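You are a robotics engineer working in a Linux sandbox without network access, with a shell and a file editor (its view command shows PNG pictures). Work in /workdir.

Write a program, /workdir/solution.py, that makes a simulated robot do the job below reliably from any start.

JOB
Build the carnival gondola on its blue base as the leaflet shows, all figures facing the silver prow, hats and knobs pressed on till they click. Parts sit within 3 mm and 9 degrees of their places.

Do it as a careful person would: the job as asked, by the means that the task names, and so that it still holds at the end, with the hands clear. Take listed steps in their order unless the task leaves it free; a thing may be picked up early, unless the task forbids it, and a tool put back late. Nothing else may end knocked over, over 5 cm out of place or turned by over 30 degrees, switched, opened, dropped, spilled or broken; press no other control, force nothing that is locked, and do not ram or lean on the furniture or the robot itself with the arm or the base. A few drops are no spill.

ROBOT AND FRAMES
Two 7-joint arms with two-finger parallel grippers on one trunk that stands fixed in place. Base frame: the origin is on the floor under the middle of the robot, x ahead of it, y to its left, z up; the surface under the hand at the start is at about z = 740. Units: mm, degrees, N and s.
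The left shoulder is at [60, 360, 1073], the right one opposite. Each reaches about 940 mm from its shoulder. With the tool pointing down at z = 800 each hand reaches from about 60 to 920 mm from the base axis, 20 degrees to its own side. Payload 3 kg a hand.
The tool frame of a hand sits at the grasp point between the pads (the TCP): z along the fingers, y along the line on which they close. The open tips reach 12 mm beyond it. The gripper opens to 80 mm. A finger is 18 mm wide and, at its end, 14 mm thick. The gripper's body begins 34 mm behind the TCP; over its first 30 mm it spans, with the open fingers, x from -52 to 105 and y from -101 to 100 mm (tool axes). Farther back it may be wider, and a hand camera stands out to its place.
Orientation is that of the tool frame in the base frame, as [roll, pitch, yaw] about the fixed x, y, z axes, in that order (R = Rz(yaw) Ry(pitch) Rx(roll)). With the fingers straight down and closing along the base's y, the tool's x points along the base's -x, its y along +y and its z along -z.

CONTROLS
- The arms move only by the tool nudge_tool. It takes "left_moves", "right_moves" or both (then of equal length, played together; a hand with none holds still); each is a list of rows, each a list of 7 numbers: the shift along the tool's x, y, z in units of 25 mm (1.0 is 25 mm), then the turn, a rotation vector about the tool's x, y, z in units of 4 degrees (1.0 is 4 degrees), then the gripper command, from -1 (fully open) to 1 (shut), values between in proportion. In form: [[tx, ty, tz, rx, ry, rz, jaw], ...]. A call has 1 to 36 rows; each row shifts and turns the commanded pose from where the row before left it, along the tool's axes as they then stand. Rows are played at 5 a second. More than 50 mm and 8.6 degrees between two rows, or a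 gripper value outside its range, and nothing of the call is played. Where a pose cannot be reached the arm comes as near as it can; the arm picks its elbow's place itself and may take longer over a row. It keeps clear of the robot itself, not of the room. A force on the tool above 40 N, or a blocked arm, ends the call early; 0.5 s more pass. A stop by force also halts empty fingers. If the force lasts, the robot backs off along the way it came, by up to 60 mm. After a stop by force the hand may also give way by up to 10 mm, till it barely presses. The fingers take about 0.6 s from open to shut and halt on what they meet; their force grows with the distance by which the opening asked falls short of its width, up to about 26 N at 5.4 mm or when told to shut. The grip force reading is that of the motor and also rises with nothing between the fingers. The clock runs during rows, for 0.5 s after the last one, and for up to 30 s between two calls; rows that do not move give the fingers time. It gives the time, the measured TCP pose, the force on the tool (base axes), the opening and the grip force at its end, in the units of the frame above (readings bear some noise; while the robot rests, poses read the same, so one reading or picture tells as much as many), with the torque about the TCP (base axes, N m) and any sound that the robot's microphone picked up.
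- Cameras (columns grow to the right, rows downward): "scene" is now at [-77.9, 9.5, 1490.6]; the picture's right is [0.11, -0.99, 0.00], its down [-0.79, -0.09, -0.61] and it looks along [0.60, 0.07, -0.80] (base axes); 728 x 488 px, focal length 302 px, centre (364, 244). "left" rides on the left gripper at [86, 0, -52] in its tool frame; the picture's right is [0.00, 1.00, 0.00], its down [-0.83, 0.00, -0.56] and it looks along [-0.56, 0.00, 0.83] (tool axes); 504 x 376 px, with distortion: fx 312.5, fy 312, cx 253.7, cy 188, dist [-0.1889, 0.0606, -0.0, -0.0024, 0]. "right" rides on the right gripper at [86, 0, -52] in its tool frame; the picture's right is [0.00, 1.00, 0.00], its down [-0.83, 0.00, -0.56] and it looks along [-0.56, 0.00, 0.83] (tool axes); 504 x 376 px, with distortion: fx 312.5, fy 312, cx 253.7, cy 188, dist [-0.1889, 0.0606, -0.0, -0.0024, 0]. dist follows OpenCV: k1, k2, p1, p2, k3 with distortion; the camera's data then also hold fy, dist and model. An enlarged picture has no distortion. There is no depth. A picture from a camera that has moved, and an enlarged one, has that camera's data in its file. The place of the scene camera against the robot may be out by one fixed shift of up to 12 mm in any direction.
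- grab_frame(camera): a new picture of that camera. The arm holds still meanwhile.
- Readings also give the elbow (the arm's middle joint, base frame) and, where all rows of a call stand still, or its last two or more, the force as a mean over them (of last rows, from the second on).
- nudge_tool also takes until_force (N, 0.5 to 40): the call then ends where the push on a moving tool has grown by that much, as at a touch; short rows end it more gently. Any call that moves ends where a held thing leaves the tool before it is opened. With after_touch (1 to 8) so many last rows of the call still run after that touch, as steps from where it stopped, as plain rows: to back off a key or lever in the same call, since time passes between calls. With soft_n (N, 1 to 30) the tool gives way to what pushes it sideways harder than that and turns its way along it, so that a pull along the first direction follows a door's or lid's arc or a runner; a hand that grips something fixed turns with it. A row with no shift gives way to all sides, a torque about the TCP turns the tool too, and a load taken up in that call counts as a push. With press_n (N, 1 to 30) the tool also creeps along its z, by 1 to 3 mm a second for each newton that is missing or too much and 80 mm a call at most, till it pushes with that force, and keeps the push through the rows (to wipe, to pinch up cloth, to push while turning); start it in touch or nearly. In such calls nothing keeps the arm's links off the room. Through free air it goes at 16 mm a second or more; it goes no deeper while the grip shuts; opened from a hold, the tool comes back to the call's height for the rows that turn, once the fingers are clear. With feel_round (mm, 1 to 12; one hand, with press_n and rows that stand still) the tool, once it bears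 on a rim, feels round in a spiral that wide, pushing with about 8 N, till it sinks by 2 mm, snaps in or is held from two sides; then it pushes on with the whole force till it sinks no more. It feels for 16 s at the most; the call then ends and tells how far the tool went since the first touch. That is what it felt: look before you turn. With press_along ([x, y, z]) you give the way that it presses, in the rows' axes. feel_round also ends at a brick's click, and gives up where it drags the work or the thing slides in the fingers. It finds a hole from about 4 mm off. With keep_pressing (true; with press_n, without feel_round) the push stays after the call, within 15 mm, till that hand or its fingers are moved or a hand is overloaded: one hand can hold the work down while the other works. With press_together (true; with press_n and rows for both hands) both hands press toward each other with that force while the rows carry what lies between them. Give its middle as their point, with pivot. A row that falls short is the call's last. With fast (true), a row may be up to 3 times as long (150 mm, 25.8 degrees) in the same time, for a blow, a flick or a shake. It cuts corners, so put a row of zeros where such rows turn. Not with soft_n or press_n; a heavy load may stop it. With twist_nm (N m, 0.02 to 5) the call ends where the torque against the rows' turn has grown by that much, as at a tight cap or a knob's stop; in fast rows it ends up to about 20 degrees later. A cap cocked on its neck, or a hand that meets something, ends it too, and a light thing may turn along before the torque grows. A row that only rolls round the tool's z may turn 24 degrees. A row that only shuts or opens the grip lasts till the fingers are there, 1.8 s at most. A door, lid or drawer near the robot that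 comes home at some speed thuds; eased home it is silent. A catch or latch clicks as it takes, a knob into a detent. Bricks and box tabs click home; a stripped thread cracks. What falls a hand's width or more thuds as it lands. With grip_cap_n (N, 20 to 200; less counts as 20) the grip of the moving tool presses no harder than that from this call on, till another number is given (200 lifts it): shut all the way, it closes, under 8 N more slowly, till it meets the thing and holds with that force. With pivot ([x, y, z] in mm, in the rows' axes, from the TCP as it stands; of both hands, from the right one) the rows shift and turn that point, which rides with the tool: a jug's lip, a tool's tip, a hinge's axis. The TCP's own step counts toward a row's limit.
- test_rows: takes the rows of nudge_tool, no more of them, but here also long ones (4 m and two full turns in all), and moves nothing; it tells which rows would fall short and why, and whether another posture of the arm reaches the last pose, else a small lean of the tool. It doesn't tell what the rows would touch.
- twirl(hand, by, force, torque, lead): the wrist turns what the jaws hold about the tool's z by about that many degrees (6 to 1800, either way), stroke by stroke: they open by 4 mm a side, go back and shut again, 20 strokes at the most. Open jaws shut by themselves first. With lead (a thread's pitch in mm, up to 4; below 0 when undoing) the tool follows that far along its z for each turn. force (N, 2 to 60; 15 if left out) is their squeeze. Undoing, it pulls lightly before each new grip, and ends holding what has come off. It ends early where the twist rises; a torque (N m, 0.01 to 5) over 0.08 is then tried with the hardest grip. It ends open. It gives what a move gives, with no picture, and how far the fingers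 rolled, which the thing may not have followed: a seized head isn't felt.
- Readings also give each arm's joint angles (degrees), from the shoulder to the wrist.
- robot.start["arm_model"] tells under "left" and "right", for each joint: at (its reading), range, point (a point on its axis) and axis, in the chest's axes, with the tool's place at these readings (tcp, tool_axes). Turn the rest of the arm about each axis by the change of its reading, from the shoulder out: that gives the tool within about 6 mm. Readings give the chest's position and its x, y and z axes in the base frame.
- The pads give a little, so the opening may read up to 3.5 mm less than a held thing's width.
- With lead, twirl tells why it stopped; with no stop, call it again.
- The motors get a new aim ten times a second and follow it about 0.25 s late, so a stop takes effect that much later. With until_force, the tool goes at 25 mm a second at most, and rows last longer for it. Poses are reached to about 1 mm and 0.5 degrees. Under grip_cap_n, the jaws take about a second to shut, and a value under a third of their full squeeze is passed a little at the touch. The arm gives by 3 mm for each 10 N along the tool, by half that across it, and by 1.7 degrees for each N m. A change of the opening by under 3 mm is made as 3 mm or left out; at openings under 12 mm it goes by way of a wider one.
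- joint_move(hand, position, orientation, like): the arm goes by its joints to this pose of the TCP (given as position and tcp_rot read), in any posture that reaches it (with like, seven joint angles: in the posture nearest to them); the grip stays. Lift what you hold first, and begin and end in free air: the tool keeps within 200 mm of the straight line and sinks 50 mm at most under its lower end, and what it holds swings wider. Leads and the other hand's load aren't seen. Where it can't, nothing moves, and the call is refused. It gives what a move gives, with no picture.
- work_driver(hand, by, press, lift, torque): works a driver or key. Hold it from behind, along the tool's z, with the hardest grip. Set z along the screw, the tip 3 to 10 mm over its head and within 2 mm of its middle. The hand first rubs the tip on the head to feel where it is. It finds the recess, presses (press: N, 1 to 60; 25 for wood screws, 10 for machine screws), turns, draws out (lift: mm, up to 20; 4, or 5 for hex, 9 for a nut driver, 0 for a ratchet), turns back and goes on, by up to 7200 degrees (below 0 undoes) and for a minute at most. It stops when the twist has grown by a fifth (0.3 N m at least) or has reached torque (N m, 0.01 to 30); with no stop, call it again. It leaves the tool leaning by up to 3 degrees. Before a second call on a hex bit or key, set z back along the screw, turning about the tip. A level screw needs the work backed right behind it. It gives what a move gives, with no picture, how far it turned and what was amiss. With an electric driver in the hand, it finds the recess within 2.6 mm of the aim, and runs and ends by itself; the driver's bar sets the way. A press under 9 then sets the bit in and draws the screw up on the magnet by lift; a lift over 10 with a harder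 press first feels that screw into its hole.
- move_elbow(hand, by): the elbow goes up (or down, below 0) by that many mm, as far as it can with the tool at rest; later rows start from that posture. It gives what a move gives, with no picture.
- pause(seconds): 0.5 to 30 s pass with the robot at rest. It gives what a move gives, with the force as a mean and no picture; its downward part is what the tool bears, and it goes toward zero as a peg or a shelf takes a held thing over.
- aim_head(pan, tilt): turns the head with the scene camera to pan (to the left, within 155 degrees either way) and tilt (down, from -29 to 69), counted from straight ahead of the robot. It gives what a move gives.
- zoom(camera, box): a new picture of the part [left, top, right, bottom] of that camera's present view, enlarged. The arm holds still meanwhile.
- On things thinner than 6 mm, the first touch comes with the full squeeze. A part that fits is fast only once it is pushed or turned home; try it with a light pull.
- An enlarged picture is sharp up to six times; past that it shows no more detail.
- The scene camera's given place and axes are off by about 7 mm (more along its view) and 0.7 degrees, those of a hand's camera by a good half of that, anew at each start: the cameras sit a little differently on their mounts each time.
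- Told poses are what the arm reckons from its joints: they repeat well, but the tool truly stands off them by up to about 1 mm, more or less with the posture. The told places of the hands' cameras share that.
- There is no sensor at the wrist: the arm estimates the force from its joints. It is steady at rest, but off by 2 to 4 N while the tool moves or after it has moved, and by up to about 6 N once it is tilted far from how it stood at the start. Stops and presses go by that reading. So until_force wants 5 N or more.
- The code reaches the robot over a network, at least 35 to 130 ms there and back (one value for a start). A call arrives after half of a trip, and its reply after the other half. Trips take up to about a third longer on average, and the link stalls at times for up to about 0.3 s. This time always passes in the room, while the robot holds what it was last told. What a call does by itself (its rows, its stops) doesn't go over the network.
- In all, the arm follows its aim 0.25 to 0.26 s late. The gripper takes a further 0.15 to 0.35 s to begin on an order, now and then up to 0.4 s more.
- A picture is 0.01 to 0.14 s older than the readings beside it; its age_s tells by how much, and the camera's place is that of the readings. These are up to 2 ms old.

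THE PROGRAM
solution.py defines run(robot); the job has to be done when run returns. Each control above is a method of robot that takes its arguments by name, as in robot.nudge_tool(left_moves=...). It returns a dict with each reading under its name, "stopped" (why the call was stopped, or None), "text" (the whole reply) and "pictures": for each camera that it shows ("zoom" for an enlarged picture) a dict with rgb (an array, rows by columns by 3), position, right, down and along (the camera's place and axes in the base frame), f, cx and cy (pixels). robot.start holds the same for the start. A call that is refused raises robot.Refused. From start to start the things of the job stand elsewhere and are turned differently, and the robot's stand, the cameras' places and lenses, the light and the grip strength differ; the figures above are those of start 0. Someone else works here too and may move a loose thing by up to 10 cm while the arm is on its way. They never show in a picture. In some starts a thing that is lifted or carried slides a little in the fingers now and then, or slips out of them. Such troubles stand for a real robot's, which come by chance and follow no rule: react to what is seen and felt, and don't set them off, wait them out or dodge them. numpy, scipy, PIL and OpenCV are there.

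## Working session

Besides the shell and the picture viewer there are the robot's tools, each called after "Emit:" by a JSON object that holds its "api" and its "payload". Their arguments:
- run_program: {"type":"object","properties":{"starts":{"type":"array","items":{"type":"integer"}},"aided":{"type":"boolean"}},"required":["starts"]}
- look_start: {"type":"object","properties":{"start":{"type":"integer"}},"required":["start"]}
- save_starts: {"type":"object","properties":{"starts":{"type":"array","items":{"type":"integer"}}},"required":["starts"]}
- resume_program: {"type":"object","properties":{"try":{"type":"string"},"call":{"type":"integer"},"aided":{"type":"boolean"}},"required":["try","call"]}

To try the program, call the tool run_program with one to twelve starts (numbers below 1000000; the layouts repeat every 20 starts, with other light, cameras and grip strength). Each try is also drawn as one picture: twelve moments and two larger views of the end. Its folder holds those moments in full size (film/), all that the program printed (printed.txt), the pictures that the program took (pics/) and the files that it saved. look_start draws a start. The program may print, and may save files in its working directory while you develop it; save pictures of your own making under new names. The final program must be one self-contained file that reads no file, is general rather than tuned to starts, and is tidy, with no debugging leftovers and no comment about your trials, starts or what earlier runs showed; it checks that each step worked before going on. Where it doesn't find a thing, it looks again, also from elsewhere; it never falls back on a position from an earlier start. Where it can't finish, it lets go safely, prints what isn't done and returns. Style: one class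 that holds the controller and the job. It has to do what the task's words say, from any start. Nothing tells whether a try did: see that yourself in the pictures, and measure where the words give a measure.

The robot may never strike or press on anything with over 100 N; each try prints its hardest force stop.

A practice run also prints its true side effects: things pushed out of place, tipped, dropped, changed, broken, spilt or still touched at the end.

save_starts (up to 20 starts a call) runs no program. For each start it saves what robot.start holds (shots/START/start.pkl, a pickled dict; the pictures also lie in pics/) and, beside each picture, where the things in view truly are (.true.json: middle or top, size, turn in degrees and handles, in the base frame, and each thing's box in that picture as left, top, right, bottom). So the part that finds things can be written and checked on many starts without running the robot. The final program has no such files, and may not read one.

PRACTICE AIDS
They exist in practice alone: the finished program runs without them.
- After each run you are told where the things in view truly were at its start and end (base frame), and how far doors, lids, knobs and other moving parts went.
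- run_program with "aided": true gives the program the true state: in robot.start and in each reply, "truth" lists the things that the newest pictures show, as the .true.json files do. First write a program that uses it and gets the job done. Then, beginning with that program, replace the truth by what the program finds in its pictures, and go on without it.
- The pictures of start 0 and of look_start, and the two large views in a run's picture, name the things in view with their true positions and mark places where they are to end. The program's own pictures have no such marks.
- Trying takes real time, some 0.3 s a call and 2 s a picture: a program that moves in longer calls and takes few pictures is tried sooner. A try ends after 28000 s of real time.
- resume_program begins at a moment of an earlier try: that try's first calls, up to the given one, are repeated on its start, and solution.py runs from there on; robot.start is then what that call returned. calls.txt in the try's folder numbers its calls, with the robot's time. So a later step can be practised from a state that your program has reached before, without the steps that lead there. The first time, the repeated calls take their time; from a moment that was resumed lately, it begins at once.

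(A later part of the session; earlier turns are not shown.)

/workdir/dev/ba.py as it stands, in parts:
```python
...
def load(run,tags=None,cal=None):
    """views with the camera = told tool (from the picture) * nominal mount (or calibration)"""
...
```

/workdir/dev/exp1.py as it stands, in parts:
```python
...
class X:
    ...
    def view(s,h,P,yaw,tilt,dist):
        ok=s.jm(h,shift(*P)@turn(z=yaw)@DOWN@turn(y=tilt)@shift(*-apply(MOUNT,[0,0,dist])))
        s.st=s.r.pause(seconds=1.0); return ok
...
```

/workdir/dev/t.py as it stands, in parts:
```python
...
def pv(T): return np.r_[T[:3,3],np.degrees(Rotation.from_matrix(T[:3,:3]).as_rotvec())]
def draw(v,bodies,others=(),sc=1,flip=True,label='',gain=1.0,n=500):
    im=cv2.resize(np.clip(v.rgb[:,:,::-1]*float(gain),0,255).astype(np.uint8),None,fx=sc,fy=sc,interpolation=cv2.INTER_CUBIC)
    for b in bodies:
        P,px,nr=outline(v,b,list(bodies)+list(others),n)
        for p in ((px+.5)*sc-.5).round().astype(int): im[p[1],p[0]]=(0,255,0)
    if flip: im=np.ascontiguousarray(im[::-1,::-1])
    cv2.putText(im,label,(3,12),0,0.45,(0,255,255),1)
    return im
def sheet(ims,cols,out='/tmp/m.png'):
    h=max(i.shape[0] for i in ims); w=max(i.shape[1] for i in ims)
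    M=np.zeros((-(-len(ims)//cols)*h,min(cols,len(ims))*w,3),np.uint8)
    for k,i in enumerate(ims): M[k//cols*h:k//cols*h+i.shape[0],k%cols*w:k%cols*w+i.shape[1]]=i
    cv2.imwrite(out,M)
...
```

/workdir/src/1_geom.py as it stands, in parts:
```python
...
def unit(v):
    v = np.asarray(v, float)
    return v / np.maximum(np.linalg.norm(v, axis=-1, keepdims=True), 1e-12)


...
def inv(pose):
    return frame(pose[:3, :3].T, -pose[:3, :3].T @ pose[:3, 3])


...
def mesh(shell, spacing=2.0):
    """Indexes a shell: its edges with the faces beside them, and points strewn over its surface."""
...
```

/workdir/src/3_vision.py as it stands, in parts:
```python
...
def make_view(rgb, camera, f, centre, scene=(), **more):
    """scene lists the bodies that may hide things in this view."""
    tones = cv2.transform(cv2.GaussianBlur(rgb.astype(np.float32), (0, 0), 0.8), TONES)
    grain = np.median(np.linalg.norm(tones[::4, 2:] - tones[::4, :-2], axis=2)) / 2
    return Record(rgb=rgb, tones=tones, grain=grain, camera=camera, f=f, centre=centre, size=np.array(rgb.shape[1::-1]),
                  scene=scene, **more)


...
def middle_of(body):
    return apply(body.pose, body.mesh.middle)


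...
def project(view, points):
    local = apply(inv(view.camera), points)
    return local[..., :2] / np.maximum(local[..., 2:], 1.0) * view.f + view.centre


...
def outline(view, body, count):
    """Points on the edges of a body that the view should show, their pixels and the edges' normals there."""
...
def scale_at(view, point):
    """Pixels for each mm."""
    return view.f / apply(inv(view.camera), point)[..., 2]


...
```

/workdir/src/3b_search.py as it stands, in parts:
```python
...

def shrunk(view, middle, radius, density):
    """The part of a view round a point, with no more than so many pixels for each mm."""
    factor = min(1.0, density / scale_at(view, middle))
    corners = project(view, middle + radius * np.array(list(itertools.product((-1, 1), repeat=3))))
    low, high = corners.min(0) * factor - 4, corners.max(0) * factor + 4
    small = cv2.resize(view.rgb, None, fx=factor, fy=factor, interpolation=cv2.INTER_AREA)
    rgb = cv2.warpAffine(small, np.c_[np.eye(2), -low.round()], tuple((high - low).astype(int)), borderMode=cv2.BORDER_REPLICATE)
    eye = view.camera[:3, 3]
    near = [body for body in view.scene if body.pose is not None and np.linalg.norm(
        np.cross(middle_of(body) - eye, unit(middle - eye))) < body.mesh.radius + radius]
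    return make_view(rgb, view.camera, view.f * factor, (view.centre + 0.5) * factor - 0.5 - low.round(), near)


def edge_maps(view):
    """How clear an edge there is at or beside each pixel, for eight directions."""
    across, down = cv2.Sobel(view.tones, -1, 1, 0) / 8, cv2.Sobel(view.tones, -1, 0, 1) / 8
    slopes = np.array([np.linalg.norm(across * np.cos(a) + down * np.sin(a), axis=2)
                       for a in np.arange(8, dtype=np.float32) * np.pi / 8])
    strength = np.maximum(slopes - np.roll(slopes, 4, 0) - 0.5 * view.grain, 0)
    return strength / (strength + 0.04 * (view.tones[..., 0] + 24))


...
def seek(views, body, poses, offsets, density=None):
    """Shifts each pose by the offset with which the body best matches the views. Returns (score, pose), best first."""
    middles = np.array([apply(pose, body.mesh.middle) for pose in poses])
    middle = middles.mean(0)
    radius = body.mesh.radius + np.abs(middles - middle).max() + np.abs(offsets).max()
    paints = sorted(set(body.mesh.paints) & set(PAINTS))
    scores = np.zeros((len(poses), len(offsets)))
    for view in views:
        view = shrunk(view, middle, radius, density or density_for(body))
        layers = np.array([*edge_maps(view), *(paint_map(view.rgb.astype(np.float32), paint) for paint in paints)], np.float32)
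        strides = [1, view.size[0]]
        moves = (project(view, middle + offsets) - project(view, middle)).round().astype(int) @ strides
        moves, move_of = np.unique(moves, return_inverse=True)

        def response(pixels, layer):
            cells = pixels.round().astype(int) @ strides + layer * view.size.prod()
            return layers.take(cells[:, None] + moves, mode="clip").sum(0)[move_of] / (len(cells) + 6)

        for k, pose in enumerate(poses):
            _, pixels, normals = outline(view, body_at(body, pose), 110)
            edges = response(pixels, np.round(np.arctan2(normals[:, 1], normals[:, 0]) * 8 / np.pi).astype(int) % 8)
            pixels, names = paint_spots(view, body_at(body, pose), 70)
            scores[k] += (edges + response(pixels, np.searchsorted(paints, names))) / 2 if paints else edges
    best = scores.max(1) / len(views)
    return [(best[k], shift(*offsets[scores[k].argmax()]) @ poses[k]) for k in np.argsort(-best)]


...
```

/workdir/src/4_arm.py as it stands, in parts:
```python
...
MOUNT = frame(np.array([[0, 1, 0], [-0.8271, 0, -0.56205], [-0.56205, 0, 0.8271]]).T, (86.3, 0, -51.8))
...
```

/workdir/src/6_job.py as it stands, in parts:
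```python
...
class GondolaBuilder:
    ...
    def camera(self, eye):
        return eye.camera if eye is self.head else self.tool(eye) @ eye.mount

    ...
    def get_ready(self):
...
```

```bash
cd /workdir && cat src/4_arm.py src/6_job.py dev/rec.py dev/collect.py
```

```text
# -------------------------------------------------------------------------------------------- arms
# These functions take many poses, or many rows of joint angles, at once.

DOWN = np.diag([-1.0, 1.0, -1.0, 1.0])
MOUNT = frame(np.array([[0, 1, 0], [-0.8271, 0, -0.56205], [-0.56205, 0, 0.8271]]).T, (86.3, 0, -51.8))


def make_arm(model, chest):
    axes = unit(model["axis"]) @ chest[:3, :3].T
    skews = np.cross(np.eye(3), axes[:, None])
    tool = chest @ frame(Rotation.from_matrix(np.transpose(model["tool_axes"])).as_matrix(), model["tcp"])
    return Record(zero=np.radians(model["at"]), limits=np.radians(model["range"]), axes=axes, skews=skews,
                  squares=skews @ skews, points=apply(chest, model["point"]), tool=tool)


def times(matrices, vectors):
    return (matrices @ vectors[..., None])[..., 0]


def forward(arm, joints):
    """The tool's poses, and a point on each joint's axis with its direction."""
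    change = (joints - arm.zero)[..., None, None]
    links = np.tile(np.eye(4), (len(joints), 7, 1, 1))
    links[..., :3, :3] += np.sin(change) * arm.skews + (1 - np.cos(change)) * arm.squares
    links[..., :3, 3] = arm.points - times(links[..., :3, :3], arm.points)
    for k in range(1, 7):
        links[:, k] = links[:, k - 1] @ links[:, k]
    turns = links[..., :3, :3]
    return links[:, 6] @ arm.tool, times(turns, arm.points) + links[..., :3, 3], times(turns, arm.axes)


def strain(arm, joints):
    """How far each joint is from where it is at ease: upper arm unrolled, all well inside their ranges."""
    low, high = arm.limits.T
    return 4 * (joints - np.clip(joints, low + 0.4, high - 0.4)) + joints * [0, 0, 1, 0, 0.15, 0, 0]


def postures(arm, poses, joints=None):
    """Joint angles that reach the poses with the elbow up, and how awkward they are (infinite if out of reach)."""
    poses = np.asarray(poses)
    low, high = arm.limits.T + [[0.1], [-0.1]]
    low[3] = np.radians(36)

    def miss(tools):
        turns = Rotation.from_matrix(poses[:, :3, :3] @ tools[:, :3, :3].swapaxes(1, 2)).as_rotvec()
        return np.c_[(poses[:, :3, 3] - tools[:, :3, 3]) / 300, turns]

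    ease = 0.3 if joints is None else 0.0
    if joints is None:
        wrists = poses[:, :3, 3] - 200 * poses[:, :3, 2] - arm.points[0]
        joints = np.tile([0, 0.2, 0, 2.0, 0, 0.95, -0.8], (len(poses), 1))
        joints[:, 0] = np.arctan2(wrists[:, 1], wrists[:, 0]) * np.sign(arm.axes[0, 2])
        tools, _, axes = forward(arm, joints)
        joints[:, 6] += (miss(tools)[:, 3:] * axes[:, 6]).sum(1)
    for step in range(28):
        joints = np.clip(joints, low, high)
        tools, points, axes = forward(arm, joints)
        error = miss(tools)
        slopes = np.concatenate([np.cross(axes, tools[:, None, :3, 3] - points) / 300, axes], 2)
        change = -strain(arm, joints) * ease * (step < 18)
        rest = error - times(slopes.swapaxes(1, 2), change)
        change += (slopes @ np.linalg.solve(slopes.swapaxes(1, 2) @ slopes + 1e-3 * np.eye(6), rest[..., None]))[..., 0]
        joints = joints + change / np.maximum(1.0, np.abs(change).max(1, keepdims=True) / 0.5)
    awkward = (strain(arm, joints) ** 2).sum(1) + 0.04 * (joints[:, 6] - arm.limits[6].mean()) ** 2
    awkward += 6 * np.maximum(1.0 - joints[:, 3], 0) ** 2 + 2 * np.maximum(0.3 - joints[:, 5], 0) ** 2
    return joints, np.where((np.abs(error).max(1) < 2e-3) & (np.abs(joints[:, 2]) < 1.1), awkward, np.inf)


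def arm_balls(arm, joints):
    """Centres and radii of balls that enclose the arm and, last of all, the hand."""
    tools, points, axes = forward(arm, joints)
    shoulder, upper, elbow, wrist, flange = points[:, [0, 2, 3, 4, 6]].swapaxes(0, 1)
    back, outward, up = np.sign(arm.points[0, 1]) * axes[:, 4:].swapaxes(0, 1)
    balls = [(shoulder, 100), ((shoulder + upper) / 2, 80), (upper, 90), (elbow, 105), (wrist + 270 * back, 70),
             (wrist + 180 * back - 15 * outward, 75), (wrist + 90 * back - 65 * outward, 65), (wrist, 60),
             (wrist - 75 * outward, 65), (flange + 150 * up, 58), (flange + 95 * up, 60)]
    for x, y, z, radius in ((0, 40, -130, 58), (0, -40, -130, 58), (0, 0, -65, 58), (0, 68, -67, 50),
                            (0, -68, -67, 50), (85, 0, -66, 32), (0, 36, -12, 36), (0, -36, -12, 36)):
        balls.append((tools[:, :3] @ [x, y, z, 1.0], radius))
    return np.stack([centre for centre, _ in balls], 1), np.array([radius for _, radius in balls])


def arm_gaps(arm, joints, other_arm, other_joints):
    """The room that each posture leaves to the other arm."""
    centres, radii = arm_balls(arm, joints)
    others, other_radii = arm_balls(other_arm, other_joints[None])
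    return (np.linalg.norm(centres[:, :, None] - others, axis=3) - radii[:, None] - other_radii).min((1, 2))


# --------------------------------------------------------------------------------------- clearance
# A relief gives the height of things over each square mm of the table. What lies above it is clear,
# and so is the way straight up from there.

RELIEF_CORNER, RELIEF_SIZE = np.array([0, -800]), np.array([1200, 1600])


def relief_patch(body):
    """The corner and the heights of the relief of one body."""
    triangles = apply(body.pose, body.mesh.corners)[body.mesh.faces]
    normals = body.mesh.normals @ body.pose[:3, :3].T
    corner = np.floor(triangles[..., :2].min((0, 1))).astype(int) - 32
    heights = np.zeros(np.ceil(triangles[..., :2].max((0, 1))).astype(int) + 33 - corner, np.float32)
    for triangle, normal in zip(triangles - [*corner, 0], normals):
        if normal[2] > 0.02:
            cells = np.round(triangle[:, :2]).astype(np.int32)
            low, high = cells.min(0), cells.max(0) + 1
            inside = cv2.fillConvexPoly(np.zeros(high - low, np.uint8), (cells - low)[:, ::-1], 1)
            x, y = np.ogrid[low[0]:high[0], low[1]:high[1]]
            z = (normal @ triangle[0] - normal[0] * x - normal[1] * y) / normal[2]
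            window = heights[low[0]:high[0], low[1]:high[1]]
            window[:] = np.maximum(window, inside * z.clip(triangle[:, 2].min(), triangle[:, 2].max()))
    return corner, heights


def relief(bodies, margin, floor):
    """The relief of the bodies over a floor, each widened by a margin."""
    heights = np.full(RELIEF_SIZE, floor, np.float32)
    disc = (np.hypot(*np.mgrid[-margin:margin + 1, -margin:margin + 1]) < margin + 0.3).astype(np.uint8)
    for body in bodies:
        if getattr(body, "patch_pose", None) is not body.pose:
            body.patch_corner, bare = relief_patch(body)
            body.patch_pose, body.patches = body.pose, {0: bare}
        if margin not in body.patches:
            body.patches[margin] = cv2.dilate(body.patches[0], disc)
        patch, start = body.patches[margin], body.patch_corner - RELIEF_CORNER
        low, high = np.maximum(start, 0), np.minimum(start + patch.shape, RELIEF_SIZE)
        if np.all(high > low):
            window = heights[tuple(map(slice, low, high))]
            np.maximum(window, patch[tuple(map(slice, low - start, high - start))], out=window)
    return heights


def height_at(heights, points):
    x, y = (np.clip((points[..., k] - (RELIEF_CORNER[k] - 0.5)).astype(np.int32), 0, RELIEF_SIZE[k] - 1) for k in (0, 1))
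    return heights[x, y]


def sunk(heights, poses, points):
    """How deep the points, taken to each of the poses, dip into a relief; below 0 they are clear by so much."""
    clouds = (apply(pose, points) for pose in poses)
    return np.array([(height_at(heights, cloud) - cloud[:, 2]).max() for cloud in clouds])


def arm_sunk(heights, arm, joints):
    centres, radii = arm_balls(arm, joints)
    spokes = np.r_[circle(0.8, -0.6, sides=8), [-UP]]
    cloud = centres[:, 3:11, None] + radii[3:11, None, None] * spokes
    return (height_at(heights, cloud) - cloud[..., 2]).max((1, 2))


def probes(shape, spacing):
    """Points along the sharp edges of a mesh and over its faces."""
    edges = shape.corners[shape.edges[shape.sharp]]
    along = [np.linspace(a, b, 2 + int(np.linalg.norm(b - a) / spacing)) for a, b in edges]
    return np.unique(np.vstack([shape.skin, shape.corners, *along]).round(1), axis=0)


def finger_poses(width):
    return [turn(z=side) @ shift(y=width / 2) for side in (0, 180)]


def finger_probes(*widths):
    return np.vstack([apply(pose, FINGER_PROBES) for width in widths for pose in finger_poses(width)])


FINGER_PROBES, PALM_PROBES = probes(FINGER, 2.5), probes(PALM, 7)


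# --------------------------------------------------------------------------------------------- job


class Trouble(Exception):
    pass


class GondolaBuilder:
    def __init__(self, robot):
        self.robot, self.reading = robot, robot.start
        pictures = robot.start["pictures"]
        chest = frame(np.transpose(robot.start["chest axes"]), robot.start["chest position"])
        self.hands = [Record(name=name, arm=make_arm(robot.start["arm_model"][name], chest), lens=pictures[name],
                             mount=MOUNT, jaw=80.0, load=None, hold=None) for name in ("left", "right")]
        for hand, other in zip(self.hands, self.hands[::-1]):
            hand.aim, hand.other = self.tool(hand), other
            hand.bias = shift(*(hand.aim @ MOUNT)[:3, 3] - hand.lens["position"])
        self.head = Record(name="scene", lens=pictures["scene"], camera=told_camera(pictures["scene"]))
        self.table = TABLE
        self.settled = True
        self.parts = kit()
        self.base, self.board, self.leaflet, self.surroundings = (
            Record(name=name, mesh=mesh(shell, 20), pose=None, done=True)
            for name, shell in (("base", base_shell()), ("board", board_shell()), ("leaflet", leaflet_shell()),
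                                ("surroundings", surroundings_shell())))
        named = {thing.name: thing for thing in [self.base, *self.parts]}
        for part in self.parts:
            part.parent = named[part.parent]

    # readings

    def tool(self, hand):
        rotation = Rotation.from_euler("xyz", self.reading[hand.name + "_tcp_rot"], degrees=True)
        return frame(rotation.as_matrix(), self.reading[hand.name + "_position"])

    def joints(self, hand):
        return np.radians(self.reading[hand.name + "_joint angles"])

    def width(self, hand):
        return self.reading[hand.name + "_width"]

    def gripper(self, hand, tool):
        """The bodies of the two fingers and of the palm."""
        shapes = [(FINGER, pose) for pose in finger_poses(self.width(hand))] + [(PALM, np.eye(4))]
        return [Record(name=(hand.name, k), mesh=shape, pose=tool @ pose) for k, (shape, pose) in enumerate(shapes)]

    def things(self, *left_out):
        """All that is known to stand on the table."""
        names = [thing.name for thing in (*left_out, *(hand.load for hand in self.hands)) if thing]
        return [thing for thing in (self.base, self.board, self.leaflet, *self.parts)
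                if thing.pose is not None and thing.name not in names]

    # moves

    def note(self, reading):
        self.reading, self.settled = reading, False
        for hand in self.hands:
            if hand.load:
                hand.load.pose = self.tool(hand) @ hand.hold

    def glide(self, hand, *legs, **options):
        """Moves the tool along straight legs, each a goal and the mm for a row. Tells whether it got there."""
        poses = [hand.aim]
        for goal, mm in legs:
            poses += line(poses[-1], goal, mm, min(mm, 6))
        for first in range(0, len(poses) - 1, 36):
            stretch = poses[first:first + 37]
            rows = [[*(inv(a) @ b)[:3, 3] / 25, *np.degrees(turn_between(a, b)) / 4, 1 - hand.jaw / 40]
                    for a, b in zip(stretch, stretch[1:])]
            self.reading = self.robot.nudge_tool(**{hand.name + "_moves": np.array(rows).tolist()}, **options)
            stopped = self.reading["stopped"]
            hand.aim = self.tool(hand) if stopped else stretch[-1]
            self.note(self.reading)
            if stopped:
                return False
        return True

    def set_jaw(self, hand, width):
        hand.jaw = min(width, 80.0)
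        self.glide(hand, (hand.aim, 1), (hand.aim, 1))

    def route(self, hand, goal):
        """The lowest clear way across to a place over the goal: its poses, their postures and the room for the other arm."""
        arm, start = hand.arm, hand.aim
        heights = relief(self.things() + [self.surroundings] * (self.surroundings.pose is not None), 20,
                         self.table + (0 if hand.load else 65))
        points = np.vstack([PALM_PROBES[::5], finger_probes(self.width(hand))[::8]])
        if hand.load:
            points = np.vstack([points, apply(hand.hold, hand.load.mesh.skin[:500])])
        level = min(start[2, 3], goal[2, 3])
        while level < self.table + 500:
            ends = np.array([shift(z=max(level - pose[2, 3], 0)) @ pose for pose in (start, goal)])
            (first,), _ = postures(arm, ends[:1], self.joints(hand)[None])
            (last,), (awkward,) = postures(arm, ends[1:], postures(arm, [goal])[0])
            if np.isinf(awkward):
                return None
            length = max(gap(*ends)[0], 90 * np.abs(last - first).max())
            count = 1 + int(length / (120 if hand.load else 320))
            seeds = np.linspace(first, last, count + 1)
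            poses = forward(arm, seeds)[0]
            straight = poses.copy()
            straight[:, :3, 3] = np.linspace(*ends[:, :3, 3], count + 1)
            joints, awkward = postures(arm, straight, seeds)
            reached = np.isfinite(awkward)
            poses[reached], seeds[reached] = straight[reached], joints[reached]
            poses[[0, -1]] = ends
            passed = np.vstack([np.linspace(a, b, 3 + int(length / count / 18)) for a, b in zip(seeds, seeds[1:])])
            short = 18 + max(sunk(heights, forward(arm, passed)[0], points).max(), arm_sunk(heights, arm, passed).max())
            if short <= 0:
                room = arm_gaps(arm, passed, hand.other.arm, self.joints(hand.other))
                return Record(poses=poses, joints=seeds, crowded=room.min() < min(room[0] - 5, 10))
            level += max(short, 10)
        return None

    def travel(self, hand, goal):
        """Takes the hand up as far as needed, across by its joints, and down to the goal."""
        route = self.route(hand, goal)
        if route and route.crowded and not hand.other.load:
            self.park(hand.other)
        if not route:
            raise Trouble("no clear way")
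        if route.poses[0][2, 3] > hand.aim[2, 3] + 1:
            self.glide(hand, (route.poses[0], 15 if hand.load else 30))
        for pose, joints in zip(route.poses[1:], route.joints[1:]):
            angles = Rotation.from_matrix(pose[:3, :3]).as_euler("xyz", degrees=True)
            self.reading = self.robot.joint_move(hand=hand.name, position=pose[:3, 3].tolist(), orientation=angles.tolist(),
                                                 like=np.degrees(joints).tolist())
            hand.aim = self.tool(hand) if self.reading["stopped"] else pose
            self.note(self.reading)
            if self.reading["stopped"]:
                raise Trouble(self.reading["stopped"])
        if hand.aim[2, 3] > goal[2, 3] + 0.1 and not self.glide(hand, (goal, 12)):
            raise Trouble(self.reading["stopped"])

    def park(self, hand):
        rest = shift(360, np.sign(hand.arm.points[0, 1]) * 500, self.table + 340) @ DOWN
        if gap(hand.aim, rest)[0] > 5:
            self.travel(hand, rest)

    # pictures

    def camera(self, eye):
        return eye.camera if eye is self.head else self.tool(eye) @ eye.mount

    def lens_pixels(self, eye, points):
        """Where points are in the plain picture of a camera."""
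        local = apply(inv(self.camera(eye)), points)
        flat = np.clip(local[:, :2] / np.maximum(local[:, 2:], 1), -1.3, 1.3)
        k1, k2 = eye.lens.get("dist", (0, 0))[:2]
        square = (flat ** 2).sum(1, keepdims=True)
        return flat * (1 + k1 * square + k2 * square ** 2) * eye.lens["f"] + [eye.lens["cx"], eye.lens["cy"]]

    def picture(self, eye, points, enlarged=1.0):
        """A view of the points by the head or a hand, joined from several pictures if one is not enlarged enough."""
        if not self.settled:
            self.note(self.robot.pause(seconds=0.6))
            self.settled = True
        size = np.array(eye.lens["rgb"].shape[1::-1])
        pixels = self.lens_pixels(eye, points).clip(0, size)
        low, high = pixels.min(0), pixels.max(0)
        box = np.ceil(size * np.clip(((high - low + 4) / size).max(), 1 / 6, 1 / enlarged))
        counts = np.where(enlarged > 1, np.maximum(np.ceil((high - low) / (0.9 * box)), 1), 1).astype(int)
        tiles = []
        for cell in np.ndindex(*counts):
            corner = (low + high - box) / 2 + 0.9 * box * (cell - (counts - 1) / 2)
            corner = corner.round().clip(0, size - box)
            reply = self.robot.zoom(camera=eye.name, box=np.r_[corner, corner + box].astype(int).tolist())
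            tiles.append(reply["pictures"]["zoom"])
        f = tiles[0]["f"]
        starts = np.array([[-tile["cx"] * f / tile["f"], -tile["cy"] * f / tile["f"]] for tile in tiles])
        whole = np.max([start + size * f / tile["f"] for start, tile in zip(starts, tiles)], 0) - starts.min(0)
        rgb = np.zeros((*whole.round().astype(int)[::-1], 3), np.uint8)
        for start, tile in zip(starts - starts.min(0), tiles):
            factor = f / tile["f"]
            cv2.warpAffine(np.asarray(tile["rgb"], np.uint8), np.c_[factor * np.eye(2), start + (factor - 1) / 2],
                           rgb.shape[1::-1], rgb, borderMode=cv2.BORDER_TRANSPARENT)
        tools = {hand.name: self.tool(hand) for hand in self.hands}
        if eye is not self.head:
            tools[eye.name] = eye.bias @ told_camera(tiles[0]) @ inv(MOUNT)
        grippers = {hand.name: self.gripper(hand, tools[hand.name]) for hand in self.hands}
        scene = [self.base, self.board, self.leaflet, *self.parts, *grippers["left"], *grippers["right"]]
        camera = eye.camera if eye is self.head else tools[eye.name] @ eye.mount
        return make_view(rgb, camera, f, -starts.min(0) - 0.5, scene, tools=tools, grippers=grippers)

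    def viewpoints(self, hand, target, rises, distances):
        """Clear poses from which the hand's camera looks down on the target at these angles, with their costs."""
        sight = hand.mount @ turn(x=-8)
        poses = np.array([shift(*target) @ turn(z=way) @ DOWN @ turn(y=rise - 48) @ shift(*-apply(sight, [0, 0, distance]))
                          for way in range(0, 360, 15) for rise in rises for distance in distances])
        joints, costs = postures(hand.arm, poses)
        heights = relief(self.things() + [self.surroundings], 20, self.table + 65)
        costs[np.maximum(sunk(heights, poses, np.r_[PALM_PROBES[::5], finger_probes(80)[::8]]),
                         arm_sunk(heights, hand.arm, joints)) > -22] = np.inf
        room = arm_gaps(hand.arm, joints, hand.other.arm, self.joints(hand.other))
        costs += np.where(room < 25, np.inf if hand.other.load else 1.0, 0) + 0.1 * np.abs(joints - self.joints(hand)).max(1)
        return [(cost, pose) for cost, pose in zip(costs, poses) if np.isfinite(cost)]

    def take_stand(self, hands, target, rises, distances, drawback):
        """Takes one of the hands to where its camera has the least drawback, and returns that hand."""
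        stands = [(cost + drawback((pose @ hand.mount)[:3, 3]), hand, pose)
                  for hand in hands for cost, pose in self.viewpoints(hand, target, rises, distances)]
        for _, hand, pose in sorted(stands, key=lambda stand: stand[0])[:25]:
            route = self.route(hand, pose)
            if route and not (route.crowded and hand.other.load):
                self.travel(hand, pose)
                return hand
        raise Trouble("no place to look from")

    # getting ready

    def calibrate(self, hand):
        """Finds where the camera sits on the hand from pictures of the fingers."""
        def finger_views(width, groups, margin):
            self.set_jaw(hand, width)
            fingers = self.gripper(hand, self.tool(hand))
            return [self.picture(hand, np.vstack([around(fingers[k], margin) for k in group])) for group in groups]

        def adjust(views, slack, reaches):
            fit(views, [], [(views, slack)], lambda view: view.grippers[hand.name][:2], reaches)
            hand.mount = inv(views[0].tools[hand.name]) @ views[0].camera

        view, = finger_views(30, [(0, 1)], 14)
        shell = sum((placed(pose, finger_shell()) for pose in finger_poses(self.width(hand))), [])
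        view.scene, tool, axes = [], view.tools[hand.name], view.camera[:3, :3]
        poses = [shift(*depth * axes[:, 2]) @ tool for depth in range(-18, 19, 3)]
        _, pose = seek([view], Record(name="fingers", mesh=mesh(shell)), poses, grid(0.7, 18, 18, 0) @ axes.T, 1.5)[0]
        view.camera = tool @ inv(pose) @ view.camera
        adjust([view], leeway(3, 0.2), (2, 1.5, 1, 0.6, 0.4))
        views = finger_views(4, [(0, 1)], 1) + finger_views(42, [(0,), (1,)], 1) + finger_views(80, [(0,), (1,)], 1)
        adjust(views, leeway(2, 0.5), (1, 0.7, 0.5, 0.3, 0.2, 0.15, 0.15))
        return np.mean([max(edge_match(view, finger) for finger in view.grippers[hand.name][:2]) for view in views])

    def find_base(self):
        view = self.picture(self.head, [[x, y, self.table] for x in (250, 1000) for y in (-450, 450)])
        pose = blue_slab(view)
        if pose is None:
            raise Trouble("the base is not to be seen")
        both = Record(name="base", mesh=mesh(base_shell() + board_shell(), 20))
        guesses = [body_at(both, pose @ turn(z=way)) for way in (0, 180)]
        for guess in guesses:
            fit([view], [(guess, leeway(10, [0.7, 0.7, 3]))], reaches=(12, 8, 5, 3, 2, 2))
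        self.set_base(max(guesses, key=lambda guess: edge_match(view, guess)).pose)
        return view

    def set_base(self, pose):
        self.base.pose = self.board.pose = self.surroundings.pose = shift(*pose[:3, 3]) @ turn(z=np.degrees(np.arctan2(pose[1, 0], pose[0, 0])))

    def get_ready(self):
        overview = self.find_base()
        views = []
        for hand in self.hands:
            side = np.sign(hand.arm.points[0, 1])
            self.park(hand.other)
            self.travel(hand, shift(*self.base.pose[:3, 3] + [-20, side * 90, 260]) @ turn(z=-90 * side) @ DOWN @ turn(y=30))
            print("calib", self.calibrate(hand))
            views.append(self.picture(hand, around(self.base, 20)))
        guess = body_at(self.base, self.base.pose)
        _, guess.pose = seek(views, guess, [shift(z=z) @ guess.pose @ turn(z=way) for z in range(-24, 25, 8) for way in (-1.5, 0, 1.5)],
                             grid(2, 30, 30, 4), 0.5)[0]
        fit(views, [(guess, leeway(5, [0.02, 0.02, 1]))], [([view], leeway(0.4, 0.08)) for view in views], reaches=(5, 3, 2, 1, 1))
        print("base", guess.pose[:3, 3], [edge_match(view, guess) for view in views])
        self.set_base(guess.pose)
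        self.table = self.base.pose[2, 3] - 26.8
        fit([overview], [], [([overview], leeway(12, 1))], lambda view: [self.base, self.board], (20, 12, 8, 5, 3, 2, 2))
        self.head.camera = overview.camera


import pickle,time,os,sys,traceback
np.set_printoptions(precision=2,suppress=True,linewidth=220)
def pv(T): return np.r_[T[:3,3],np.degrees(Rotation.from_matrix(T[:3,:3]).as_rotvec())]
class Rec:
    """records all calls; pictures are kept as PNG bytes"""
    def __init__(s,robot):
        s._r=robot; s.start=robot.start; s.Refused=robot.Refused; s._f=open('rec.pkl','wb'); s.n=0; s._put('start',{},robot.start)
    def _put(s,name,kw,o):
        if isinstance(o,dict):
            o=dict(o); o['pictures']={k:dict(p,rgb=cv2.imencode('.png',np.asarray(p['rgb'],np.uint8),[cv2.IMWRITE_PNG_COMPRESSION,1])[1]) for k,p in (o.get('pictures') or {}).items()}
        pickle.dump((name,kw,o),s._f); s._f.flush()
    def __getattr__(s,name):
        def call(**kw):
            s.n+=1
            try: o=getattr(s._r,name)(**kw)
            except s.Refused as e: s._put(name,kw,str(e)); print('   REFUSED',s.n,name,e); raise
            s._put(name,kw,o); s.last=o
            extra=[l for l in o['text'].split('\n') if l and not l.startswith(('left_','right_','chest','head','t:','stops so far')) and 'joints allow' not in l] if name!='zoom' else []
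            if extra: print('   #',s.n,name,extra)
            return o
        return call
def run(robot):
    robot=Rec(robot); j=GondolaBuilder(robot); D={}
    def keep(v):
        d=dict(vars(v)); d.pop('tones'); d.pop('scene'); d.pop('grippers'); d['widths']={h.name:j.width(h) for h in j.hands}; return d
    try:
        j.get_ready()
        for h in j.hands: print(pv(inv(MOUNT)@h.mount)); j.park(h)
        truth={}
        zoom=robot.zoom
        def z(**kw):
            o=zoom(**kw)
            for t in o.get('truth') or []: truth[t['name'],tuple(np.round(np.array(t['centre'])/8)) if 'knob' in t['name'] else 0]=t
            return o
        robot.zoom=z
        D['base']=j.base.pose
        D['leaf']=keep(j.picture(j.head,apply(j.base.pose,[[x,y,z] for x in(-350,350) for y,z in((120,-27),(420,260))])))
        D['survey']=keep(j.picture(j.head,apply(j.base.pose,[[x,y,z] for x in(-520,470) for y,z in((-280,-27),(230,20))]),4.5))
        D['truth']=list(truth.values()); D['close']=[]
        for t in D['truth']:
            if any(w in t['name'] for w in('base','leaflet','pole','curl','black hat')): continue
            P=np.array(t['centre']); r=np.linalg.norm(t['size'])/2+8; vs=[]
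            for k in range(2):
                h=j.take_stand(j.hands,P,[48],[280],lambda eye:sum(3*max(0,1-angle(eye-P,v['camera'][:3,3]-P)/55) for v in vs))
                vs.append(keep(j.picture(h,P+r*np.r_[np.eye(3),-np.eye(3)])))
            D['close'].append((t,vs,robot.last.get('truth')))
    except Exception: traceback.print_exc(file=sys.stdout)
    pickle.dump(D,open('data.pkl','wb')); print(j.reading['t'],time.process_time()); print(' '*3000)
```

```bash
cd /workdir && ls -la runs/009_start0 && cat runs/009_start0/calls.txt | cut -c1-400; cat dev/t.py; free -m; nproc
```

```text
total 2936
drwxr-xr-x  4 agent agent    4096 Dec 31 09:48 .
drwxr-xr-x 12 agent agent    4096 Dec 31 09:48 ..
-rw-r--r--  1 agent agent     116 Jan  1  1970 calls.txt
drwxr-xr-x  2 agent agent    4096 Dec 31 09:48 film
-rw-r--r--  1 agent agent  988775 Jan  1  1970 film.png
drwxr-xr-x  2 agent agent    4096 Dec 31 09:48 pics
-rw-r--r--  1 agent agent       0 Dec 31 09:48 printed.txt
-rw-r--r--  1 agent agent 1931712 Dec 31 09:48 rec.pkl
-rw-r--r--  1 agent agent   59022 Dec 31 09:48 solution.py
1 0.3 s zoom
2 3.0 s joint_move
3 4.4 s joint_move
4 6.2 s joint_move
5 7.8 s nudge_tool
6 8.9 s pause
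7 9.0 s zoom
import sys,pickle,glob,time,json
import numpy as np, cv2
np.set_printoptions(precision=2,suppress=True,linewidth=200)
for _f in sorted(glob.glob('/workdir/src/*.py')): exec(compile(open(_f).read(),_f,'exec'))
def told(p):
    return frame(Rotation.from_matrix(np.array([p['right'],p['down'],p['along']]).T).as_matrix(),p['position'])
def toolpose(st,h): return frame(Rotation.from_euler('xyz',st[h+'_tcp_rot'],degrees=True).as_matrix(),st[h+'_position'])
def pv(T): return np.r_[T[:3,3],np.degrees(Rotation.from_matrix(T[:3,:3]).as_rotvec())]
def draw(v,bodies,others=(),sc=1,flip=True,label='',gain=1.0,n=500):
    im=cv2.resize(np.clip(v.rgb[:,:,::-1]*float(gain),0,255).astype(np.uint8),None,fx=sc,fy=sc,interpolation=cv2.INTER_CUBIC)
    for b in bodies:
        P,px,nr=outline(v,b,list(bodies)+list(others),n)
        for p in ((px+.5)*sc-.5).round().astype(int): im[p[1],p[0]]=(0,255,0)
    if flip: im=np.ascontiguousarray(im[::-1,::-1])
    cv2.putText(im,label,(3,12),0,0.45,(0,255,255),1)
    return im
def sheet(ims,cols,out='/tmp/m.png'):
    h=max(i.shape[0] for i in ims); w=max(i.shape[1] for i in ims)
    M=np.zeros((-(-len(ims)//cols)*h,min(cols,len(ims))*w,3),np.uint8)
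    for k,i in enumerate(ims): M[k//cols*h:k//cols*h+i.shape[0],k%cols*w:k%cols*w+i.shape[1]]=i
    cv2.imwrite(out,M)
def rect(v,T,xr,yr,s,grid=10,gain=1.3):
    """picture laid on the xy plane of T, y up"""
    X,Y=np.meshgrid(np.arange(xr[0],xr[1],1/s),np.arange(yr[1],yr[0],-1/s))
    px=project(v,apply(T,np.dstack([X,Y,0*X]))).astype(np.float32)
    im=np.clip(cv2.remap(v.rgb.astype(np.float32),px,None,cv2.INTER_CUBIC)[:,:,::-1]*gain,0,255).astype(np.uint8).copy()
    if grid:
        for x in range(int(np.ceil(xr[0]/grid))*grid,int(xr[1]),grid):
            cv2.putText(im,str(x),(int((x-xr[0])*s)-6,10),0,.33,(0,255,255),1)
            for y in range(int(np.ceil(yr[0]/grid))*grid,int(yr[1]),grid): cv2.drawMarker(im,(round((x-xr[0])*s),round((yr[1]-y)*s)),(0,255,0),0,3)
        for y in range(int(np.ceil(yr[0]/grid))*grid,int(yr[1]),grid): cv2.putText(im,str(y),(0,int((yr[1]-y)*s)+3),0,.33,(0,255,255),1)
    return im
               total        used        free      shared  buff/cache   available
Mem:            3984         233        3852          13          46        3751
Swap:              0           0           0
2
```

```bash
cd /workdir && python - <<'E'
import re
s=open('src/3b_search.py').read()
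old=s[s.index('def shrunk'):s.index('def edge_maps')]
new='''def shrunk(view, middle, radius, density):
    """The part of a view round a point, with no more than so many pixels for each mm."""
    factor = min(1.0, density / scale_at(view, middle))
    corners = project(view, middle + radius * np.array(list(itertools.product((-1, 1), repeat=3))))
    low = corners.min(0).clip(0, view.size - 12 / factor).clip(0).astype(int)
    high = np.maximum(corners.max(0), low + 12 / factor).astype(int)
    rgb = cv2.resize(view.rgb[low[1]:high[1], low[0]:high[0]], None, fx=factor, fy=factor, interpolation=cv2.INTER_AREA)
    eye = view.camera[:3, 3]
    near = [body for body in view.scene if body.pose is not None and np.linalg.norm(
        np.cross(middle_of(body) - eye, unit(middle - eye))) < body.mesh.radius + radius]
    return make_view(rgb, view.camera, view.f * factor, (view.centre - low + 0.5) * factor - 0.5, near)


'''
s=s.replace(old,new)
s=s.replace('''        strides = [1, view.size[0]]
        moves = (project(view, middle + offsets) - project(view, middle)).round().astype(int) @ strides
        moves, move_of = np.unique(moves, return_inverse=True)

        def response(pixels, layer):
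            cells = pixels.round().astype(int) @ strides + layer * view.size.prod()
            return layers.take(cells[:, None] + moves, mode="clip").sum(0)[move_of] / (len(cells) + 6)
''','''        moves = (project(view, middle + offsets) - project(view, middle)).round().astype(int)
        border = np.abs(moves).max()
        layers = np.pad(layers, [(0, 0), (border, border), (border, border)])
        strides = [1, layers.shape[2]]
        moves, move_of = np.unique(moves @ strides, return_inverse=True)

        def response(pixels, layer):
            cells = (pixels.round().astype(int) + border) @ strides + layer * layers[0].size
            return layers.take(cells[:, None] + moves).sum(0)[move_of] / (len(cells) + 6)
''')
open('src/3b_search.py','w').write(s)
t=open('dev/t.py').read()
t=t.replace("P,px,nr=outline(v,b,list(bodies)+list(others),n)","P,px,nr=outline(v,b,n)")
t+='''
def calls(run):
    f=open('/workdir/runs/%s/rec.pkl'%run,'rb')
    while True:
        try: name,kw,o=pickle.load(f)
        except Exception: return
        if isinstance(o,dict): o['pictures']={k:dict(p,rgb=cv2.imdecode(p['rgb'],1)) for k,p in o['pictures'].items()}
        yield name,kw,o
class End(BaseException): pass
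class Replay:
    class Refused(Exception): pass
    def __init__(s,run): s.it=calls(run); s.start=next(s.it)[2]; s.n=0
    def __getattr__(s,name):
        def call(**kw):
            s.n+=1
            try: n,k,o=next(s.it)
            except StopIteration: raise End('log over at %d %s'%(s.n,name))
            if n!=name: raise End('diverged at %d: %s, log has %s'%(s.n,name,n))
            if isinstance(o,str): raise s.Refused(o)
            s.last=o; return o
        return call
'''
open('dev/t.py','w').write(t)
E
cat > /tmp/a.py <<'E'
exec(open('/workdir/dev/t.py').read())
import resource; resource.setrlimit(resource.RLIMIT_AS,(3<<30,3<<30))
r=Replay('009_start0'); j=GondolaBuilder(r)
V=[]; pic=j.picture
def p(*a): v=pic(*a); V.append(v); return v
j.picture=p
t0=time.time()
try: j.get_ready()
except End as e: print(e)
print(time.time()-t0, pv(j.base.pose), [pv(inv(MOUNT)@h.mount) for h in j.hands])
sheet([draw(V[0],[j.base,j.board],flip=False),draw(V[1],V[1].grippers['left'][:2],flip=False)],2)
E
python /tmp/a.py
```

```text
log over at 8 nudge_tool
0.3526036739349365 [526.43  26.4  762.18   0.     0.   -89.74] [array([-1.96,  0.57, -8.58,  0.  , -0.01, -0.06]), array([ 0.,  0.,  0., -0.,  0.,  0.])]
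```

View /tmp/m.png

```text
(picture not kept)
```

```bash
cd /workdir && cat > build.sh <<'E'
#!/bin/sh
cd /workdir; cat src/*.py "$@" > solution.py; python -c "import ast;ast.parse(open('solution.py').read())"; wc -l solution.py
E
chmod +x build.sh; ./build.sh dev/rec.py dev/collect.py
```

```text
1172 solution.py
```

Emit:
{"api": "run_program", "payload": {"starts": [0], "aided": true}}

```text
start 0: the program ran to its end; ended at 151 s after 132 calls; force stops 0; side effects: none; picture: runs/010_start0/film.png
truly, at the start (base frame, mm): gondola hull middle [389.0, 73.0, 773.0], turned -81.0 degrees; red seat middle [553.0, 463.0, 766.0], turned 57.0 degrees; pink lady figure middle [377.0, 273.0, 776.0], turned -52.0 degrees; purple gentleman figure middle [634.0, 384.0, 765.0], turned 30.0 degrees; striped gondolier figure middle [490.0, 332.0, 776.0], turned 160.0 degrees; silver prow comb middle [583.0, -220.0, 793.0], turned -90.0 degrees; gold stern curl middle [523.0, -211.0, 783.0], turned -90.0 degrees; wooden oar middle [463.0, -230.0, 797.0], turned -90.0 degrees; little lantern middle [664.0, -273.0, 764.0], turned 150.0 degrees; red striped pole middle [533.0, -315.0, 810.0], turned -90.0 degrees; blue striped pole middle [468.0, -315.0, 810.0], turned -90.0 degrees; straw hat middle [626.0, 304.0, 752.0], turned 29.0 degrees; black hat middle [533.0, 379.0, 757.0], turned -90.0 degrees; gold knob middle [658.0, -308.0, 747.0], turned 66.0 degrees; gondola leaflet middle [831.0, -7.0, 873.0], turned -92.0 degrees; canal base middle [533.0, 30.0, 763.0], turned -90.0 degrees
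truly, at the end (base frame, mm): gondola hull middle [389.0, 73.0, 773.0], turned -81.0 degrees; red seat middle [553.0, 463.0, 766.0], turned 57.0 degrees; pink lady figure middle [377.0, 273.0, 776.0], turned -52.0 degrees; purple gentleman figure middle [634.0, 384.0, 765.0], turned 30.0 degrees; striped gondolier figure middle [490.0, 332.0, 776.0], turned 160.0 degrees; gold stern curl middle [523.0, -211.0, 783.0], turned -90.0 degrees; wooden oar middle [463.0, -230.0, 797.0], turned -90.0 degrees; blue striped pole middle [468.0, -315.0, 810.0], turned -90.0 degrees; straw hat middle [626.0, 304.0, 752.0], turned 29.0 degrees; black hat middle [533.0, 379.0, 757.0], turned -90.0 degrees; gold knob middle [519.0, -263.0, 758.0], turned -109.0 degrees; red tape gun middle [487.0, -736.0, 769.0], turned 10.0 degrees; brown carton left wall middle [493.0, -910.0, 748.0], turned to 2.0 degrees (shut 90.0, open 0.0); brown carton left bottom flap middle [408.0, -910.0, 748.0], turned to 0.0 degrees (shut 90.0, open 0.0); brown carton middle [493.0, -945.0, 742.0], turned -90.0 degrees; brown carton front bottom flap middle [404.0, -945.0, 742.0], turned to 0.0 degrees (shut 90.0, open 0.0)
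truly, parts that move: brown carton left wall turns from 90 (shut) to 0 (open) degrees: 2 at the start, 2 to 2 on the way, 2 at the end; brown carton left bottom flap turns from 90 (shut) to 0 (open) degrees: 0 at the start, 0 to 0 on the way, 0 at the end; brown carton front bottom flap turns from 90 (shut) to 0 (open) degrees: 0 at the start, 0 to 0 on the way, 0 at the end
```

```bash
cd /workdir && head -c 3000 runs/010_start0/printed.txt; ls -la runs/010_start0; cat > /tmp/a.py <<'E'
exec(open('/workdir/dev/t.py').read())
D=pickle.load(open('/workdir/runs/010_start0/data.pkl','rb'))
print(pv(D['base']), D['survey']['rgb'].shape, D['survey']['f'])
cv2.imwrite('/tmp/s.png',D['survey']['rgb'][:,:,::-1])
ims=[]
for t,vs,_ in D['close']:
    print(t['name'],t['centre'])
    for v in vs: ims.append(cv2.resize(v['rgb'][::-1,::-1,::-1],None,fx=.5,fy=.5,interpolation=cv2.INTER_AREA))
sheet(ims,6)
E
python /tmp/a.py
```

```text
calib 0.6308086632872116
calib 0.7000948671355989
base [532.19  29.52 766.9 ] [np.float64(0.8673437459584851), np.float64(0.8740099651156935)]
[-2.57  0.57 -8.77  0.06  0.26 -0.28]
[ 0.15 -4.59  5.14  0.05 -0.22 -0.09]
150.7 5.243115983
                                                                                                                                                                                                                                                                                                                                                                                                                                                                                                                                                                                                                                                                                                                                                                                                                                                                                                                                                                                                                                                                                                                                                                                                                                                                       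                                                                                                                                                                                                                                                                                                                                                                                                                                                                                                                                                                                                                                                                                                                                                                                                                                                                                                                                                                                                                                                                                                                                                                                                                                                                                                                                                                                                                                                                                                                                                                                                    total 38548
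drwxr-xr-x  4 agent agent     4096 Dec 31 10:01 .
drwxr-xr-x 13 agent agent     4096 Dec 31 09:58 ..
-rw-r--r--  1 agent agent     2366 Jan  1  1970 calls.txt
-rw-r--r--  1 agent agent 21559601 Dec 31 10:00 data.pkl
drwxr-xr-x  2 agent agent     4096 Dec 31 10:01 film
-rw-r--r--  1 agent agent  1454532 Jan  1  1970 film.png
drwxr-xr-x  2 agent agent     4096 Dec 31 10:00 pics
-rw-r--r--  1 agent agent     3238 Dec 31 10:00 printed.txt
-rw-r--r--  1 agent agent 16365459 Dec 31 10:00 rec.pkl
-rw-r--r--  1 agent agent    59102 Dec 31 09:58 solution.py
[532.19  29.52 766.9   -0.    -0.   -90.03] (927, 2035, 3) 1352.5
gondola hull [389.0, 73.0, 773.0]
red seat [553.0, 463.0, 766.0]
pink lady figure [377.0, 273.0, 776.0]
purple gentleman figure [634.0, 384.0, 765.0]
striped gondolier figure [490.0, 332.0, 776.0]
silver prow comb [583.0, -220.0, 793.0]
wooden oar [463.0, -230.0, 797.0]
little lantern [664.0, -273.0, 764.0]
straw hat [626.0, 304.0, 752.0]
gold knob [658.0, -308.0, 747.0]
folded teal t-shirt [613.0, -505.0, 771.0]
red tape gun [487.0, -736.0, 769.0]
gold knob [519.0, -263.0, 758.0]
```

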